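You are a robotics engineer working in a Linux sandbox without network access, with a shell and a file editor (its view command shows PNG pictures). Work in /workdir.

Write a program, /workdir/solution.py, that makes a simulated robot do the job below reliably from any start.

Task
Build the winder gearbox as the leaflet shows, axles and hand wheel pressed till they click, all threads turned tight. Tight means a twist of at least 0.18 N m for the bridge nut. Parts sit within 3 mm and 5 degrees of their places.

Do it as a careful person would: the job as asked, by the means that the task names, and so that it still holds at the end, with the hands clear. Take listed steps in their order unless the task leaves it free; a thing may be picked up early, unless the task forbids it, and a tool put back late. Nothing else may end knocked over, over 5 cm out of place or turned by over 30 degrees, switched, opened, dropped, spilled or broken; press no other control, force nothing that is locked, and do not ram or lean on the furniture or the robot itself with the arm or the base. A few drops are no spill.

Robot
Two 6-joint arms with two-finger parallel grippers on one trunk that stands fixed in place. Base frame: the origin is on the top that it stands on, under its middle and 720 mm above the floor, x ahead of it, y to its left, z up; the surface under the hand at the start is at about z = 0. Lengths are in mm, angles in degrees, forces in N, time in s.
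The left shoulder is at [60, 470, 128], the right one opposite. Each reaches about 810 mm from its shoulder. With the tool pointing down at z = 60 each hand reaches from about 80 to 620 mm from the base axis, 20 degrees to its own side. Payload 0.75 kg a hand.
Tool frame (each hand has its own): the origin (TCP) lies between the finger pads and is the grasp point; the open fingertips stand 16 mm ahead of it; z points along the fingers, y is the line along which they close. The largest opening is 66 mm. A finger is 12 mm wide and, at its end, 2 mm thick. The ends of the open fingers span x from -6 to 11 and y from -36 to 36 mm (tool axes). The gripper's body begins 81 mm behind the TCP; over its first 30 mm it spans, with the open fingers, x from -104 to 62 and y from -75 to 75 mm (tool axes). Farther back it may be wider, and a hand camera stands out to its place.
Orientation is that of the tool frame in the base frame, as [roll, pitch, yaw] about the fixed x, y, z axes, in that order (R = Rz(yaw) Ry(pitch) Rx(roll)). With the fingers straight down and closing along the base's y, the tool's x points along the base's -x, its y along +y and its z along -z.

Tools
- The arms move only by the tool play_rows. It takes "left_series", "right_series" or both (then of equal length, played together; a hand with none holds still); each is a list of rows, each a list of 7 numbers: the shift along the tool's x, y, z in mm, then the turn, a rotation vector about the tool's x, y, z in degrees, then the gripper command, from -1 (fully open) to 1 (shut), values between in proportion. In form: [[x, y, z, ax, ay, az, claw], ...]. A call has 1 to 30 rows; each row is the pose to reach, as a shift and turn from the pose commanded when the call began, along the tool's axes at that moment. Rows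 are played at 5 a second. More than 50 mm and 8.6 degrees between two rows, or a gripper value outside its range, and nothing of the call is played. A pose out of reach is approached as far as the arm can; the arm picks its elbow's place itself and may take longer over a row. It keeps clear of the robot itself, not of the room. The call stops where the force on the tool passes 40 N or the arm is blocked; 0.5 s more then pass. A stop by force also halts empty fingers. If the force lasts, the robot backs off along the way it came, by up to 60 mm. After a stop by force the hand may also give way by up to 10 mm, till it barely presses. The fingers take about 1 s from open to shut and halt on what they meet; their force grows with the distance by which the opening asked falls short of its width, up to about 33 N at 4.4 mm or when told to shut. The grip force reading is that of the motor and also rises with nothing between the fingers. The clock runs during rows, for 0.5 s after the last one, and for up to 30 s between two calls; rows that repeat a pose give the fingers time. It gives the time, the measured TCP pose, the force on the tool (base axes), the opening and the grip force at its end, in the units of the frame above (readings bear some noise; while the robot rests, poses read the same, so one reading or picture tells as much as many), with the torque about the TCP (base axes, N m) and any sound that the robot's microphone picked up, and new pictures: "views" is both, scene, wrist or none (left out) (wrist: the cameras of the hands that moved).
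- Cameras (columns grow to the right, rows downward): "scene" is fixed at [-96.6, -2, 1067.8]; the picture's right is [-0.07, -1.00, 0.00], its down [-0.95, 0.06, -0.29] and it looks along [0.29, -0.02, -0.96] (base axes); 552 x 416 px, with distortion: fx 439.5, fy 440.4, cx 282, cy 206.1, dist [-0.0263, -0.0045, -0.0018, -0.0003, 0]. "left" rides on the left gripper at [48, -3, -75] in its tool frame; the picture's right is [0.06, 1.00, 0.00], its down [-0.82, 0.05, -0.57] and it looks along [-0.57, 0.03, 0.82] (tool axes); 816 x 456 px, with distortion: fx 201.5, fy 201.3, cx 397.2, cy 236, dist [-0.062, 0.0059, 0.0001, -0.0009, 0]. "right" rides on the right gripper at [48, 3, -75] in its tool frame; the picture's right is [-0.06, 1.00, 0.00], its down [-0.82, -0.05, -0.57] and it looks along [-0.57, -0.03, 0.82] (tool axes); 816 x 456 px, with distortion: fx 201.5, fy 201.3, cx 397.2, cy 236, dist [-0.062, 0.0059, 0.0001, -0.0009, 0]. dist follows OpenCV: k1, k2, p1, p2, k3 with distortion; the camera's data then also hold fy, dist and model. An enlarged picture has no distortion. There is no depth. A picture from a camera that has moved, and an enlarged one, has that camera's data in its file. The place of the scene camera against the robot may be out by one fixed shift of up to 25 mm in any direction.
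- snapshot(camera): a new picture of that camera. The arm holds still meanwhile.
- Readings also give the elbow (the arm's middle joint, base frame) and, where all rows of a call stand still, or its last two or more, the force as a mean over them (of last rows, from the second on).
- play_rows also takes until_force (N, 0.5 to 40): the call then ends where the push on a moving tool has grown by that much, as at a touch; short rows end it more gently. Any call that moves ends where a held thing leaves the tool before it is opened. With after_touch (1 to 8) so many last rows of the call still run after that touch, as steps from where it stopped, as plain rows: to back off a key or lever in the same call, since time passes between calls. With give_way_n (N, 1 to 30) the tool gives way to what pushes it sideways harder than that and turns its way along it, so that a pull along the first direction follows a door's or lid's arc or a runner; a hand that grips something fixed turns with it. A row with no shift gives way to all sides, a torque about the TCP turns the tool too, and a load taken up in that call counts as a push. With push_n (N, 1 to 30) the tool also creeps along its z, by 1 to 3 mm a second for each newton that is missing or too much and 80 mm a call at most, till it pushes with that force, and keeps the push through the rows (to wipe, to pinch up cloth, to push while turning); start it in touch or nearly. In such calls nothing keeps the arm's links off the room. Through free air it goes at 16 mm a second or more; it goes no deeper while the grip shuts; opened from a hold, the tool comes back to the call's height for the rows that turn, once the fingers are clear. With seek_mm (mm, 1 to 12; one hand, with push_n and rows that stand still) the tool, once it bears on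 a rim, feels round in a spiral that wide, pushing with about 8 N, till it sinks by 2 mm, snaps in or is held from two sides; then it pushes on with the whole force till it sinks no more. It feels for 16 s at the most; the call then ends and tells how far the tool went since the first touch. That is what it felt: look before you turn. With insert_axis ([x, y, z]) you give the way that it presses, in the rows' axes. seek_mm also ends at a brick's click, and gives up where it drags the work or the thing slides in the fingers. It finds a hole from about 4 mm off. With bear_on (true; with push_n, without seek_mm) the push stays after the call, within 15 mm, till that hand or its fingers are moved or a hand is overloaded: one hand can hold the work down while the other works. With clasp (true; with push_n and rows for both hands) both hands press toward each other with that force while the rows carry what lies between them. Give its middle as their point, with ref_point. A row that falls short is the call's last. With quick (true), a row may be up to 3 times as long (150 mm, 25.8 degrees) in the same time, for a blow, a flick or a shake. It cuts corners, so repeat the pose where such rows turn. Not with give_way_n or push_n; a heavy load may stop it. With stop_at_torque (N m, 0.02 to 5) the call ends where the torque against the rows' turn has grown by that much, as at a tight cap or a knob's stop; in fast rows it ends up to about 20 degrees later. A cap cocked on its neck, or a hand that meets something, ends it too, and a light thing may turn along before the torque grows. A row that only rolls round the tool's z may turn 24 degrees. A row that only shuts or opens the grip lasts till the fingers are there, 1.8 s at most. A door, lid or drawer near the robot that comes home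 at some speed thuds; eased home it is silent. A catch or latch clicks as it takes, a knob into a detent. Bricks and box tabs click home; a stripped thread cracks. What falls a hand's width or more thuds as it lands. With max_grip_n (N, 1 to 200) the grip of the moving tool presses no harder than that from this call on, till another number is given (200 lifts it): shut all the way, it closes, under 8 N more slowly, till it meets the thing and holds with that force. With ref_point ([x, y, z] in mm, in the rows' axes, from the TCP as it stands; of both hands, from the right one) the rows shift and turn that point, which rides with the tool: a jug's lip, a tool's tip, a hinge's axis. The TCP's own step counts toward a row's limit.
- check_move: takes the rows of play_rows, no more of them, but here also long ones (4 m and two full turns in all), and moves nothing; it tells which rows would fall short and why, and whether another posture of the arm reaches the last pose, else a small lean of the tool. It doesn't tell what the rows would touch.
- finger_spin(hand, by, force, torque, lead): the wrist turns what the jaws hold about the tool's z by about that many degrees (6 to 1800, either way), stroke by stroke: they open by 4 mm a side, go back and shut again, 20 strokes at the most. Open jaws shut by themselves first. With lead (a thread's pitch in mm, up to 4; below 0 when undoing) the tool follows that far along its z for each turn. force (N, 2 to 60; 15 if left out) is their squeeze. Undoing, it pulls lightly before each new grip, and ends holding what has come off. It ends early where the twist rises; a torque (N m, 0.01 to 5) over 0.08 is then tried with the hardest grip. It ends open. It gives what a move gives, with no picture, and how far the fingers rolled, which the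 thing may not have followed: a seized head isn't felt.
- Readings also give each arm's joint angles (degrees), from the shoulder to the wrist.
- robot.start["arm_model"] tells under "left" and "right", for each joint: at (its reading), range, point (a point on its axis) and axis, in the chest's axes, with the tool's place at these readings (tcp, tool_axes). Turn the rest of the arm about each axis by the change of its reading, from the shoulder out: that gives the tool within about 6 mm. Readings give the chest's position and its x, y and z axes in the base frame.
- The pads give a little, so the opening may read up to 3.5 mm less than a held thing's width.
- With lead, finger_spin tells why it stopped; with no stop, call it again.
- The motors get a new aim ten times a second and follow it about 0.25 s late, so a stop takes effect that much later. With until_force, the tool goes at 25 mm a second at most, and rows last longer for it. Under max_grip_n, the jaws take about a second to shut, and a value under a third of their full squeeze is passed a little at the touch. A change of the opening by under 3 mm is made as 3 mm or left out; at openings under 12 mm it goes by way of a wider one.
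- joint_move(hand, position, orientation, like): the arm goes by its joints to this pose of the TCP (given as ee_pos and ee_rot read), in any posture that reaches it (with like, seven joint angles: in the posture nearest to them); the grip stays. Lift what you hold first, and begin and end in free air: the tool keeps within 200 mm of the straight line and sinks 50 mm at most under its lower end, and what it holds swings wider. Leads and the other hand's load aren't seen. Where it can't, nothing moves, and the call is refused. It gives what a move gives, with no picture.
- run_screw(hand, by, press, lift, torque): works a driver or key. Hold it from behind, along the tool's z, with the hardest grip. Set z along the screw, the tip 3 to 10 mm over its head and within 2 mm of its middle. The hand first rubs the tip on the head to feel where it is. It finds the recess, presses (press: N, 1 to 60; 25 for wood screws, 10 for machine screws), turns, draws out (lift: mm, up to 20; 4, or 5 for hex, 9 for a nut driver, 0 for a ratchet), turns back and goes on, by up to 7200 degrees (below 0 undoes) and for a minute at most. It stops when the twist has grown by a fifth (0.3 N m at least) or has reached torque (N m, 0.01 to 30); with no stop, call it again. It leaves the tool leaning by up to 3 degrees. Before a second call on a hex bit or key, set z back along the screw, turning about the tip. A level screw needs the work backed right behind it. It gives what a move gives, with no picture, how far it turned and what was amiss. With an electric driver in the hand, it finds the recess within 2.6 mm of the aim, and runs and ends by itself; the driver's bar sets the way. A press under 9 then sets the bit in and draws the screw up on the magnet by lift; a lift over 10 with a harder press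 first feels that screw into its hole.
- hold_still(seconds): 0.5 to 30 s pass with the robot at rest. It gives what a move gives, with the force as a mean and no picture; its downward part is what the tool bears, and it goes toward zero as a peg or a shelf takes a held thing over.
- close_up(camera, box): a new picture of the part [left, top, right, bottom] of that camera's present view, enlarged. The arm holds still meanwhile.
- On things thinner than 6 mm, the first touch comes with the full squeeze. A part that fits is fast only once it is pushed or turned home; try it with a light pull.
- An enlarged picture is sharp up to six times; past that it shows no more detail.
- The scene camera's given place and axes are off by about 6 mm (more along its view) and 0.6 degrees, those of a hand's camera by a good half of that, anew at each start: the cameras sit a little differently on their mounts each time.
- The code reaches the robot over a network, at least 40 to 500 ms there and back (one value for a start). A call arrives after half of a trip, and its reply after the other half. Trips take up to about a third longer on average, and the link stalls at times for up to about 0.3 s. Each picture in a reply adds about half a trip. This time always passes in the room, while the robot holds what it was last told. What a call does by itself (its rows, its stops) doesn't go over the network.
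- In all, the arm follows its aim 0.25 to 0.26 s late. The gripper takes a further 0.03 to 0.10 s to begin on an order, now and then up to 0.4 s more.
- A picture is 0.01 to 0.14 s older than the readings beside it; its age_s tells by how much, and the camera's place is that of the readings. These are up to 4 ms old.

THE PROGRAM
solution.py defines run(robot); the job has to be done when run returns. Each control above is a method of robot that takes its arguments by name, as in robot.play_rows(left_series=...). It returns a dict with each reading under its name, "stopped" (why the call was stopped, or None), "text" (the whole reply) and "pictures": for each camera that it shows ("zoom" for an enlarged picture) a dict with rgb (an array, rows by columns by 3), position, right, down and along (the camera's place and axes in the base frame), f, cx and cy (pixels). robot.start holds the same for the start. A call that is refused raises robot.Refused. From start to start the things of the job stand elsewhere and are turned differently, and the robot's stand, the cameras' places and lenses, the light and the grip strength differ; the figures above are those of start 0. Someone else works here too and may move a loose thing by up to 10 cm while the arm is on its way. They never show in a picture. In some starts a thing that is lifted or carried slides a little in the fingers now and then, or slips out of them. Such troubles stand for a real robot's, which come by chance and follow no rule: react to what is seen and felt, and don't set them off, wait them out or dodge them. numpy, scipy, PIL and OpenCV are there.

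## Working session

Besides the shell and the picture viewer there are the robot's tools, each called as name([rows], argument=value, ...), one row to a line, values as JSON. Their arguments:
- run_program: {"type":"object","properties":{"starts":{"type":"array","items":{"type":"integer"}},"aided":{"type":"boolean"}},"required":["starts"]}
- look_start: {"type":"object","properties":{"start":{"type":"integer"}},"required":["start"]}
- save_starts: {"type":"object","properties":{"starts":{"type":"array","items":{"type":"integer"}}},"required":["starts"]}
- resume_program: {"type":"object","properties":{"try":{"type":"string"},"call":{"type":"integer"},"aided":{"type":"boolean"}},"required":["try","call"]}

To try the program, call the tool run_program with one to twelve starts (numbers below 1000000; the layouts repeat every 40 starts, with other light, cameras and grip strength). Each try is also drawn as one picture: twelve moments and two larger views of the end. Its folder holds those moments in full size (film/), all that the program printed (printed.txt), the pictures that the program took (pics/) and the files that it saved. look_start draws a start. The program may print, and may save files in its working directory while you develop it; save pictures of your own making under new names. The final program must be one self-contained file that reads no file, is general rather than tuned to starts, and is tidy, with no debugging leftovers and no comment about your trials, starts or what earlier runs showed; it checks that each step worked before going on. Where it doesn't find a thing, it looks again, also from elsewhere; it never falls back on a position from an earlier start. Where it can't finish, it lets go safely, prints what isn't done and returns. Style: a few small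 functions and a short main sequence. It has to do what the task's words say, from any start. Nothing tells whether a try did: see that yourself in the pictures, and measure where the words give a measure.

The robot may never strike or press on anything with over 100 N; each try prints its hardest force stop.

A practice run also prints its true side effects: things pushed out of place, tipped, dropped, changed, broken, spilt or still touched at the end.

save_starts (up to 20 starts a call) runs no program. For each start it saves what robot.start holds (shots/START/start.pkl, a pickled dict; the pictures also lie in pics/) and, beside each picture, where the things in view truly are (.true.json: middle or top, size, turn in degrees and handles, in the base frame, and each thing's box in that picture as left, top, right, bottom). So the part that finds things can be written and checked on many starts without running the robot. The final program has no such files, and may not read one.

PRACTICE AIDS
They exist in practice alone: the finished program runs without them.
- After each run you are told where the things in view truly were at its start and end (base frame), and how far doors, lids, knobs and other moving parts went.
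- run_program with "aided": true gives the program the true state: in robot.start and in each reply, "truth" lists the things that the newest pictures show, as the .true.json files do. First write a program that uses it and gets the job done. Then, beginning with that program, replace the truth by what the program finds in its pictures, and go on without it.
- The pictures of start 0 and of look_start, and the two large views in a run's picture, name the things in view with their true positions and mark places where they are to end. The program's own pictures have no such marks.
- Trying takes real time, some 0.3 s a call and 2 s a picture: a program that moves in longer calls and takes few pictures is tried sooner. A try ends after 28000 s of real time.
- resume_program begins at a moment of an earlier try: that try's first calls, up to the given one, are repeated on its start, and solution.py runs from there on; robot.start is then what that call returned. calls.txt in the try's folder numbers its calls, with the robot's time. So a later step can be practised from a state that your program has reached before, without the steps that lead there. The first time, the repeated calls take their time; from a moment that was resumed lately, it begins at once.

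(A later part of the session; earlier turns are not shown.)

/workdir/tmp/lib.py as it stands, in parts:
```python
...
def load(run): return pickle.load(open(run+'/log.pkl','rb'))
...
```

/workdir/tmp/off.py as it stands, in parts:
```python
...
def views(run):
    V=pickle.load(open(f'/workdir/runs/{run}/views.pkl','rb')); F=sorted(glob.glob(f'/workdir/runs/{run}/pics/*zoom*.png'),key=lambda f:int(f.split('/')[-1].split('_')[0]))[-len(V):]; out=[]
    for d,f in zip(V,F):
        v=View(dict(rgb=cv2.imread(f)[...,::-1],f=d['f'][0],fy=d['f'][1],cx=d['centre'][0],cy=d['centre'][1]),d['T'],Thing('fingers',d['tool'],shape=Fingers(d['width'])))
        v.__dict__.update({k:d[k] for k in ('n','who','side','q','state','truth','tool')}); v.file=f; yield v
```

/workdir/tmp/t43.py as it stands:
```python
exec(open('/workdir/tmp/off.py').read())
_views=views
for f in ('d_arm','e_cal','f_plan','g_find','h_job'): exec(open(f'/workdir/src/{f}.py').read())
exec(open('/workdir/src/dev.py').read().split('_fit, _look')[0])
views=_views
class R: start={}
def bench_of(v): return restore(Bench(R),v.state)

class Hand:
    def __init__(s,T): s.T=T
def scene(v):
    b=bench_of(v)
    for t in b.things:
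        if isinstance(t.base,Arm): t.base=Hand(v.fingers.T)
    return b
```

run_program(starts=[1,2,3,4,6,7,8,9], aided=true)

```text
start 1: the program ran to its end; ended at 492 s after 215 calls; force stops 0; side effects: none; picture: runs/093_start1/film.png
truly, at the start (base frame, mm): gearbox bed middle [309.0, -28.0, 39.0], turned -91.0 degrees; short spacer middle [239.0, 295.0, 4.0], turned 74.0 degrees; medium spacer middle [159.0, 180.0, 9.0], turned -149.0 degrees; long spacer middle [214.0, 97.0, 13.0], turned 132.0 degrees; input gear middle [205.0, -313.0, 34.0], turned 73.0 degrees; double gear middle [277.0, -288.0, 9.0], turned -77.0 degrees; double gear middle [282.0, -402.0, 9.0], turned 165.0 degrees; double gear middle [137.0, -142.0, 9.0], turned -129.0 degrees; output gear middle [377.0, -245.0, 10.0], turned -63.0 degrees; pillar middle [230.0, -23.0, 24.0], turned -66.0 degrees; pillar middle [400.0, 410.0, 24.0], turned -168.0 degrees; gearbox bridge middle [400.0, -10.0, 15.0], turned -90.0 degrees; gear axle middle [350.0, 314.0, 38.0], turned -72.0 degrees; gear axle middle [362.0, 278.0, 38.0], turned -72.0 degrees; gear axle middle [373.0, 242.0, 38.0], turned -72.0 degrees; gear axle middle [385.0, 206.0, 38.0], turned -72.0 degrees
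truly, at the end (base frame, mm): gearbox bed middle [309.0, -28.0, 39.0], turned -91.0 degrees; short spacer middle [239.0, 295.0, 4.0], turned 74.0 degrees; medium spacer middle [156.0, 261.0, 9.0], turned -148.0 degrees; long spacer middle [214.0, 97.0, 13.0], turned 132.0 degrees; input gear middle [211.0, -196.0, 10.0], turned 91.0 degrees; double gear middle [301.0, -185.0, 9.0], turned -71.0 degrees; double gear middle [282.0, -402.0, 9.0], turned 165.0 degrees; double gear middle [137.0, -142.0, 9.0], turned -129.0 degrees; output gear middle [317.0, -223.0, 10.0], turned -151.0 degrees; pillar middle [230.0, 5.0, 7.0], turned 142.0 degrees; pillar middle [400.0, 410.0, 24.0], turned -168.0 degrees; gearbox bridge middle [400.0, -10.0, 15.0], turned -90.0 degrees; gear axle middle [338.0, 119.0, 13.0], turned -28.0 degrees; gear axle middle [360.0, 278.0, 38.0], turned -71.0 degrees; gear axle middle [385.0, 206.0, 38.0], turned -71.0 degrees; gear axle middle [397.0, 170.0, 38.0], turned -71.0 degrees

start 2: the program ran to its end; ended at 455 s after 208 calls; force stops 0; side effects: none; picture: runs/093_start2/film.png
truly, at the start (base frame, mm): gearbox bed middle [293.0, 2.0, 39.0], turned -88.0 degrees; short spacer middle [143.0, 88.0, 4.0], turned 172.0 degrees; medium spacer middle [337.0, 250.0, 9.0], turned -164.0 degrees; long spacer middle [358.0, 48.0, 13.0], turned -165.0 degrees; input gear middle [404.0, -299.0, 34.0], turned 55.0 degrees; double gear middle [305.0, -294.0, 9.0], turned 60.0 degrees; double gear middle [208.0, -198.0, 9.0], turned 175.0 degrees; double gear middle [208.0, -375.0, 9.0], turned 162.0 degrees; output gear middle [288.0, -212.0, 10.0], turned 176.0 degrees; pillar middle [322.0, 344.0, 24.0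], turned 166.0 degrees; pillar middle [278.0, 315.0, 24.0], turned 29.0 degrees; gearbox bridge middle [400.0, -10.0, 15.0], turned -90.0 degrees; gear axle middle [402.0, 348.0, 38.0], turned -88.0 degrees; gear axle middle [403.0, 310.0, 38.0], turned -88.0 degrees; gear axle middle [404.0, 272.0, 38.0], turned -88.0 degrees; gear axle middle [405.0, 234.0, 38.0], turned -88.0 degrees
truly, at the end (base frame, mm): gearbox bed middle [293.0, 2.0, 39.0], turned -88.0 degrees; short spacer middle [143.0, 88.0, 4.0], turned 172.0 degrees; medium spacer middle [335.0, 72.0, 9.0], turned 173.0 degrees; long spacer middle [358.0, 48.0, 13.0], turned -165.0 degrees; input gear middle [416.0, -223.0, 10.0], turned -174.0 degrees; double gear middle [312.0, -307.0, 9.0], turned 61.0 degrees; double gear middle [208.0, -198.0, 9.0], turned 175.0 degrees; double gear middle [208.0, -375.0, 9.0], turned 162.0 degrees; output gear middle [255.0, -176.0, 10.0], turned 175.0 degrees; pillar middle [311.0, 311.0, 7.0], turned -125.0 degrees; pillar middle [246.0, 323.0, 7.0], turned 77.0 degrees; gearbox bridge middle [400.0, -10.0, 15.0], turned -90.0 degrees; gear axle middle [314.0, 163.0, 3.0], turned 130.0 degrees; gear axle middle [405.0, 233.0, 38.0], turned -88.0 degrees; gear axle middle [406.0, 195.0, 38.0], turned -88.0 degrees; bridge nut middle [397.0, 286.0, 37.0], turned -59.0 degrees

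start 3: the program ran to its end; ended at 436 s after 216 calls; force stops 0; side effects: none; picture: runs/093_start3/film.png
truly, at the start (base frame, mm): gearbox bed middle [180.0, -137.0, 39.0], turned 144.0 degrees; short spacer middle [314.0, 312.0, 4.0], turned -148.0 degrees; medium spacer middle [193.0, 166.0, 9.0], turned -38.0 degrees; long spacer middle [233.0, 15.0, 13.0], turned -120.0 degrees; input gear middle [354.0, -472.0, 34.0], turned -33.0 degrees; double gear middle [368.0, -315.0, 9.0], turned 83.0 degrees; double gear middle [200.0, -486.0, 9.0], turned -140.0 degrees; double gear middle [149.0, -316.0, 9.0], turned -169.0 degrees; output gear middle [371.0, -402.0, 10.0], turned -91.0 degrees; pillar middle [318.0, 351.0, 24.0], turned 94.0 degrees; pillar middle [189.0, 99.0, 24.0], turned 99.0 degrees; gearbox bridge middle [374.0, -105.0, 15.0], turned -100.0 degrees; gear axle middle [374.0, 219.0, 38.0], turned -84.0 degrees; gear axle middle [378.0, 181.0, 38.0], turned -84.0 degrees; gear axle middle [382.0, 143.0, 38.0], turned -84.0 degrees; gear axle middle [385.0, 105.0, 38.0], turned -84.0 degrees
truly, at the end (base frame, mm): gearbox bed middle [180.0, -137.0, 39.0], turned 144.0 degrees; short spacer middle [314.0, 312.0, 4.0], turned -148.0 degrees; medium spacer middle [193.0, 166.0, 9.0], turned -38.0 degrees; long spacer middle [147.0, 62.0, 6.0], turned 57.0 degrees; input gear middle [330.0, -275.0, 34.0], turned 42.0 degrees; double gear middle [341.0, -219.0, 12.0], turned 99.0 degrees; double gear middle [200.0, -486.0, 9.0], turned -140.0 degrees; double gear middle [149.0, -316.0, 9.0], turned -169.0 degrees; output gear middle [373.0, -400.0, 10.0], turned -88.0 degrees; pillar middle [318.0, 351.0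, 24.0], turned 94.0 degrees; pillar middle [253.0, -26.0, 24.0], turned 90.0 degrees; gearbox bridge middle [381.0, -105.0, 15.0], turned -94.0 degrees; gear axle middle [269.0, -37.0, 3.0], turned -24.0 degrees; gear axle middle [377.0, 180.0, 38.0], turned -84.0 degrees; gear axle middle [381.0, 142.0, 38.0], turned -84.0 degrees; gear axle middle [385.0, 104.0, 38.0], turned -84.0 degrees

start 4: the program ran to its end; ended at 430 s after 208 calls; force stops 0; side effects: none; picture: runs/093_start4/film.png
truly, at the start (base frame, mm): gearbox bed middle [264.0, -7.0, 39.0], turned 86.0 degrees; short spacer middle [219.0, 390.0, 4.0], turned 126.0 degrees; medium spacer middle [195.0, 299.0, 9.0], turned -91.0 degrees; long spacer middle [253.0, 303.0, 13.0], turned -175.0 degrees; input gear middle [340.0, -343.0, 34.0], turned 23.0 degrees; double gear middle [332.0, -265.0, 9.0], turned 64.0 degrees; double gear middle [240.0, -228.0, 9.0], turned -109.0 degrees; double gear middle [127.0, -81.0, 9.0], turned -150.0 degrees; output gear middle [236.0, -463.0, 10.0], turned 57.0 degrees; pillar middle [156.0, 328.0, 24.0], turned -70.0 degrees; pillar middle [134.0, 223.0, 24.0], turned 111.0 degrees; gearbox bridge middle [350.0, 40.0, 15.0], turned -90.0 degrees; gear axle middle [355.0, 391.0, 38.0], turned -90.0 degrees; gear axle middle [355.0, 353.0, 38.0], turned -90.0 degrees; gear axle middle [355.0, 315.0, 38.0], turned -90.0 degrees; gear axle middle [355.0, 277.0, 38.0], turned -90.0 degrees
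truly, at the end (base frame, mm): gearbox bed middle [264.0, -7.0, 39.0], turned 85.0 degrees; short spacer middle [219.0, 390.0, 4.0], turned 126.0 degrees; medium spacer middle [203.0, 213.0, 9.0], turned 7.0 degrees; long spacer middle [253.0, 303.0, 13.0], turned -175.0 degrees; input gear middle [254.0, -192.0, 10.0], turned 141.0 degrees; double gear middle [332.0, -265.0, 9.0], turned 64.0 degrees; double gear middle [244.0, -229.0, 9.0], turned -99.0 degrees; double gear middle [127.0, -81.0, 9.0], turned -150.0 degrees; output gear middle [239.0, -465.0, 10.0], turned 56.0 degrees; pillar middle [174.0, 212.0, 7.0], turned 63.0 degrees; pillar middle [134.0, 223.0, 24.0], turned 111.0 degrees; gearbox bridge middle [350.0, 40.0, 15.0], turned -90.0 degrees; gear axle middle [367.0, 335.0, 27.0], turned 19.0 degrees; gear axle middle [354.0, 353.0, 38.0], turned -89.0 degrees; gear axle middle [355.0, 315.0, 38.0], turned -90.0 degrees; bridge nut middle [243.0, 445.0, 8.0], turned 135.0 degrees

start 6: the program ran to its end; ended at 382 s after 203 calls; force stops 0; side effects: none; picture: runs/093_start6/film.png
truly, at the start (base frame, mm): gearbox bed middle [182.0, 44.0, 39.0], turned 90.0 degrees; short spacer middle [254.0, 415.0, 4.0], turned -62.0 degrees; medium spacer middle [161.0, 308.0, 9.0], turned -86.0 degrees; long spacer middle [261.0, 325.0, 13.0], turned 12.0 degrees; input gear middle [272.0, -405.0, 34.0], turned 12.0 degrees; double gear middle [345.0, -153.0, 9.0], turned -33.0 degrees; double gear middle [200.0, -393.0, 9.0], turned 89.0 degrees; double gear middle [247.0, -231.0, 9.0], turned -128.0 degrees; output gear middle [116.0, -307.0, 10.0], turned -82.0 degrees; pillar middle [329.0, 504.0, 24.0], turned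 179.0 degrees; pillar middle [94.0, 250.0, 24.0], turned -64.0 degrees; gearbox bridge middle [350.0, 40.0, 15.0], turned -90.0 degrees; gear axle middle [277.0, 276.0, 38.0], turned -91.0 degrees; gear axle middle [276.0, 238.0, 38.0], turned -91.0 degrees; gear axle middle [275.0, 200.0, 38.0], turned -91.0 degrees; gear axle middle [275.0, 162.0, 38.0], turned -91.0 degrees
truly, at the end (base frame, mm): gearbox bed middle [182.0, 44.0, 39.0], turned 90.0 degrees; short spacer middle [272.0, 370.0, 4.0], turned -55.0 degrees; medium spacer middle [161.0, 308.0, 9.0], turned -86.0 degrees; long spacer middle [261.0, 325.0, 13.0], turned 12.0 degrees; input gear middle [358.0, -408.0, 10.0], turned -33.0 degrees; double gear middle [345.0, -153.0, 9.0], turned -33.0 degrees; double gear middle [200.0, -393.0, 9.0], turned 89.0 degrees; double gear middle [246.0, -227.0, 9.0], turned -123.0 degrees; output gear middle [209.0, -109.0, 12.0], turned -112.0 degrees; pillar middle [329.0, 504.0, 24.0], turned 179.0 degrees; pillar middle [111.0, 175.0, 24.0], turned -80.0 degrees; gearbox bridge middle [350.0, 40.0, 15.0], turned -90.0 degrees; gear axle middle [277.0, 277.0, 38.0], turned -91.0 degrees; gear axle middle [276.0, 239.0, 38.0], turned -91.0 degrees; gear axle middle [275.0, 201.0, 38.0], turned -91.0 degrees; gear axle middle [275.0, 163.0, 38.0], turned -91.0 degrees

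start 7: the program ran to its end; ended at 446 s after 221 calls; force stops 0; side effects: none; picture: runs/093_start7/film.png
truly, at the start (base frame, mm): gearbox bed middle [312.0, -100.0, 39.0], turned -96.0 degrees; short spacer middle [185.0, 21.0, 4.0], turned 139.0 degrees; medium spacer middle [119.0, -95.0, 9.0], turned -4.0 degrees; long spacer middle [233.0, -70.0, 13.0], turned 125.0 degrees; input gear middle [253.0, -291.0, 34.0], turned 61.0 degrees; double gear middle [351.0, -373.0, 9.0], turned -53.0 degrees; double gear middle [163.0, -314.0, 9.0], turned -68.0 degrees; double gear middle [193.0, -406.0, 9.0], turned 10.0 degrees; output gear middle [109.0, -174.0, 10.0], turned -35.0 degrees; pillar middle [296.0, 338.0, 24.0], turned 126.0 degrees; pillar middle [238.0, 10.0, 24.0], turned -55.0 degrees; gearbox bridge middle [403.0, -128.0, 15.0], turned -88.0 degrees; gear axle middle [399.0, 258.0, 38.0], turned -98.0 degrees; gear axle middle [394.0, 220.0, 38.0], turned -98.0 degrees; gear axle middle [389.0, 183.0, 38.0], turned -98.0 degrees; gear axle middle [383.0, 145.0, 38.0], turned -98.0 degrees
truly, at the end (base frame, mm): gearbox bed middle [312.0, -100.0, 39.0], turned -96.0 degrees; short spacer middle [185.0, 21.0, 4.0], turned 139.0 degrees; medium spacer middle [111.0, -30.0, 6.0], turned 10.0 degrees; long spacer middle [233.0, -70.0, 13.0], turned 125.0 degrees; input gear middle [313.0, -127.0, 50.0], turned 64.0 degrees; double gear middle [351.0, -373.0, 9.0], turned -53.0 degrees; double gear middle [237.0, -194.0, 9.0], turned -64.0 degrees; double gear middle [193.0, -406.0, 9.0], turned 10.0 degrees; output gear middle [162.0, -163.0, 10.0], turned -48.0 degrees; pillar middle [353.0, 261.0, 7.0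], turned 72.0 degrees; pillar middle [238.0, 10.0, 24.0], turned -55.0 degrees; gearbox bridge middle [403.0, -128.0, 15.0], turned -88.0 degrees; gear axle middle [399.0, 258.0, 38.0], turned -98.0 degrees; gear axle middle [394.0, 221.0, 38.0], turned -98.0 degrees; gear axle middle [388.0, 183.0, 38.0], turned -98.0 degrees; gear axle middle [383.0, 146.0, 38.0], turned -98.0 degrees

start 8: the program ran to its end; ended at 470 s after 202 calls; force stops 0; side effects: none; picture: runs/093_start8/film.png
truly, at the start (base frame, mm): gearbox bed middle [287.0, -13.0, 39.0], turned -91.0 degrees; short spacer middle [296.0, 424.0, 4.0], turned -78.0 degrees; medium spacer middle [287.0, 227.0, 9.0], turned -65.0 degrees; long spacer middle [324.0, 286.0, 13.0], turned -64.0 degrees; input gear middle [318.0, -413.0, 34.0], turned -102.0 degrees; double gear middle [193.0, -479.0, 9.0], turned -145.0 degrees; double gear middle [356.0, -315.0, 9.0], turned -136.0 degrees; double gear middle [222.0, -195.0, 9.0], turned 143.0 degrees; output gear middle [119.0, -266.0, 10.0], turned -4.0 degrees; pillar middle [94.0, 177.0, 24.0], turned 152.0 degrees; pillar middle [365.0, 101.0, 24.0], turned -11.0 degrees; gearbox bridge middle [386.0, -109.0, 15.0], turned -87.0 degrees; gear axle middle [400.0, 314.0, 38.0], turned -88.0 degrees; gear axle middle [401.0, 276.0, 38.0], turned -88.0 degrees; gear axle middle [402.0, 238.0, 38.0], turned -88.0 degrees; gear axle middle [403.0, 200.0, 38.0], turned -88.0 degrees
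truly, at the end (base frame, mm): gearbox bed middle [287.0, -13.0, 39.0], turned -91.0 degrees; short spacer middle [241.0, 446.0, 4.0], turned -77.0 degrees; medium spacer middle [287.0, 227.0, 9.0], turned -65.0 degrees; long spacer middle [324.0, 286.0, 13.0], turned -64.0 degrees; input gear middle [363.0, -146.0, 10.0], turned -97.0 degrees; double gear middle [193.0, -479.0, 9.0], turned -145.0 degrees; double gear middle [356.0, -315.0, 9.0], turned -136.0 degrees; double gear middle [231.0, -199.0, 9.0], turned 140.0 degrees; output gear middle [106.0, -255.0, 10.0], turned -8.0 degrees; pillar middle [94.0, 177.0, 24.0], turned 152.0 degrees; pillar middle [365.0, 100.0, 24.0], turned -16.0 degrees; gearbox bridge middle [386.0, -109.0, 15.0], turned -87.0 degrees; gear axle middle [337.0, 148.0, 3.0], turned 109.0 degrees; gear axle middle [400.0, 275.0, 38.0], turned -88.0 degrees; gear axle middle [401.0, 237.0, 38.0], turned -88.0 degrees; gear axle middle [403.0, 199.0, 38.0], turned -88.0 degrees

start 9: the program ran to its end; ended at 438 s after 208 calls; force stops 0; side effects: none; picture: runs/093_start9/film.png
truly, at the start (base frame, mm): gearbox bed middle [244.0, 49.0, 39.0], turned -87.0 degrees; short spacer middle [154.0, 235.0, 4.0], turned -29.0 degrees; medium spacer middle [118.0, 199.0, 9.0], turned 96.0 degrees; long spacer middle [108.0, 163.0, 13.0], turned -16.0 degrees; input gear middle [244.0, -230.0, 34.0], turned -96.0 degrees; double gear middle [141.0, -13.0, 9.0], turned -69.0 degrees; double gear middle [227.0, -442.0, 9.0], turned -15.0 degrees; double gear middle [197.0, -156.0, 9.0], turned -130.0 degrees; output gear middle [268.0, -315.0, 10.0], turned 120.0 degrees; pillar middle [261.0, 245.0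, 24.0], turned -131.0 degrees; pillar middle [155.0, 176.0, 24.0], turned 125.0 degrees; gearbox bridge middle [343.0, -59.0, 15.0], turned -95.0 degrees; gear axle middle [333.0, 374.0, 38.0], turned -90.0 degrees; gear axle middle [333.0, 336.0, 38.0], turned -90.0 degrees; gear axle middle [333.0, 298.0, 38.0], turned -90.0 degrees; gear axle middle [333.0, 260.0, 38.0], turned -90.0 degrees
truly, at the end (base frame, mm): gearbox bed middle [244.0, 49.0, 39.0], turned -87.0 degrees; short spacer middle [163.0, 139.0, 6.0], turned 38.0 degrees; medium spacer middle [118.0, 199.0, 9.0], turned 96.0 degrees; long spacer middle [108.0, 163.0, 13.0], turned -16.0 degrees; input gear middle [230.0, -218.0, 34.0], turned -77.0 degrees; double gear middle [141.0, -13.0, 9.0], turned -69.0 degrees; double gear middle [227.0, -442.0, 9.0], turned -15.0 degrees; double gear middle [211.0, -107.0, 17.0], turned -134.0 degrees; output gear middle [267.0, -241.0, 10.0], turned 138.0 degrees; pillar middle [261.0, 245.0, 24.0], turned -131.0 degrees; pillar middle [185.0, 192.0, 7.0], turned 120.0 degrees; gearbox bridge middle [343.0, -59.0, 15.0], turned -95.0 degrees; gear axle middle [348.0, 312.0, 27.0], turned -158.0 degrees; gear axle middle [332.0, 336.0, 38.0], turned -89.0 degrees; gear axle middle [332.0, 298.0, 38.0], turned -89.0 degrees; gear axle middle [333.0, 260.0, 38.0], turned -89.0 degrees
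```

```bash
cd /workdir && cat > tmp/t151.py <<'EOF'
import pickle,glob,re,sys
import numpy as np
for d in sorted(glob.glob('/workdir/runs/%s*'%sys.argv[1])):
    V=pickle.load(open(d+'/views.pkl','rb'))[-10:]
    seen={}
    for v in V:
        for t in v['truth'] or []:
            seen[(t['name'],tuple(t['centre']))]=t
    print(d[14:], [l.split('] ',1)[1][:50] for l in open(d+'/out.txt') if 'TROUBLE' in l])
    for (n,c),t in seen.items():
        if t['tilt']>3 or ('axle' not in n and 'bridge' != n.split()[-1] and t['foot_top_z'][0]>2): print('    ',n,c,'yaw',t['yaw'],'tilt',t['tilt'],t['foot_top_z'])
EOF
python3 tmp/t151.py 093
```

```text
093_start1 ['TROUBLE the medium spacer is not where it was\n']
     input gear (211.0, -196.0, 10.0) yaw 91.0 tilt 98 [-14.0, 34.0]
     output gear (317.0, -223.0, 10.0) yaw -151.0 tilt 180 [0.0, 20.0]
     pillar (230.0, 5.0, 7.0) yaw 142.0 tilt 90 [-3.0, 16.0]
     gear axle (338.0, 119.0, 13.0) yaw -28.0 tilt 70 [-2.0, 28.0]
093_start2 []
     input gear (416.0, -223.0, 10.0) yaw -174.0 tilt 98 [-12.0, 33.0]
     pillar (311.0, 311.0, 7.0) yaw -125.0 tilt 90 [-3.0, 16.0]
     pillar (246.0, 323.0, 7.0) yaw 77.0 tilt 90 [-3.0, 16.0]
     gear axle (314.0, 163.0, 3.0) yaw 130.0 tilt 90 [-1.0, 7.0]
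     gear axle (404.0, 310.0, 38.0) yaw -89.0 tilt 5 [6.0, 70.0]
093_start3 []
     long spacer (147.0, 62.0, 6.0) yaw 57.0 tilt 90 [0.0, 13.0]
     double gear (341.0, -219.0, 12.0) yaw 99.0 tilt 163 [-5.0, 30.0]
     gear axle (269.0, -37.0, 3.0) yaw -24.0 tilt 90 [-1.0, 7.0]
093_start4 []
     input gear (254.0, -192.0, 10.0) yaw 141.0 tilt 98 [-8.0, 28.0]
     pillar (174.0, 212.0, 7.0) yaw 63.0 tilt 90 [-3.0, 16.0]
     gear axle (367.0, 335.0, 27.0) yaw 19.0 tilt 90 [23.0, 31.0]
093_start6 []
     input gear (358.0, -408.0, 10.0) yaw -33.0 tilt 98 [-14.0, 34.0]
     output gear (209.0, -109.0, 12.0) yaw -112.0 tilt 174 [-2.0, 25.0]
093_start7 []
     medium spacer (111.0, -30.0, 6.0) yaw 10.0 tilt 90 [0.0, 13.0]
     input gear (313.0, -127.0, 50.0) yaw 64.0 tilt 0 [16.0, 83.0]
     pillar (353.0, 261.0, 7.0) yaw 72.0 tilt 90 [-3.0, 16.0]
093_start8 ['TROUBLE the short spacer is not where it was\n']
     input gear (363.0, -146.0, 10.0) yaw -97.0 tilt 98 [-8.0, 28.0]
     gear axle (337.0, 148.0, 3.0) yaw 109.0 tilt 90 [-1.0, 7.0]
093_start9 []
     short spacer (163.0, 139.0, 6.0) yaw 38.0 tilt 90 [-3.0, 15.0]
     double gear (211.0, -107.0, 17.0) yaw -134.0 tilt 19 [-3.0, 36.0]
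     pillar (185.0, 192.0, 7.0) yaw 120.0 tilt 90 [0.0, 13.0]
     gear axle (348.0, 312.0, 27.0) yaw -158.0 tilt 90 [23.0, 31.0]
```

```bash
cd /workdir && cat > tmp/t152.py <<'EOF'
exec(open('/workdir/tmp/t43.py').read())
import os
ims=[]
for run in sorted(os.listdir('/workdir/runs')):
    if run[:3]!='093': continue
    V=[v for v in views(run) if v.who=='tour'][-10:]
    for l in open(f'/workdir/runs/{run}/out.txt'):
        if 'DROPPED' in l and ('nut' in l or 'wheel' in l): print(run,l.strip())
    row=[]
    for i in (0,3,5,8):
        v=V[i]; row.append((255*((v.rgb[...,::-1]-8)/255)**0.7).astype(np.uint8))
    cv2.imwrite(f'/workdir/tmp/tour_{run}.png',np.vstack([np.hstack(row[:2]),np.hstack(row[2:])]))
EOF
python3 tmp/t152.py
```

```text
093_start1 [174] DROPPED nut -70 [197.74 329.75  74.5 ]
093_start1 [188] DROPPED hand wheel -70 [ 363.62 -467.     72.83]
093_start2 [166] DROPPED nut 0.55 [294.72 118.98 108.46]
093_start2 [181] DROPPED hand wheel 0.64 [295.34  72.64 109.2 ]
093_start3 [176] DROPPED nut -70 [234.38  66.55  70.13]
093_start3 [189] DROPPED hand wheel 0.39 [ 238.67 -185.39  107.09]
093_start4 [166] DROPPED nut 0.61 [194.22   1.89 107.55]
093_start4 [181] DROPPED hand wheel 0.67 [261.96 -79.98 106.59]
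093_start6 [164] DROPPED nut 0.59 [187.84 -70.18 104.15]
093_start6 [176] DROPPED hand wheel -70 [ 297.66 -330.63   75.64]
093_start7 [179] DROPPED nut 0.39 [318.78  20.26 107.78]
093_start7 [194] DROPPED hand wheel 0.28 [317.67 -25.95 109.46]
093_start8 [161] DROPPED nut 0.73 [293.   108.05 108.01]
093_start8 [175] DROPPED hand wheel -70 [ 301.13 -521.14   74.71]
093_start9 [167] DROPPED nut 0.11 [235.56 166.6  106.09]
093_start9 [181] DROPPED hand wheel -70 [ 306.2  -415.23   76.63]
```

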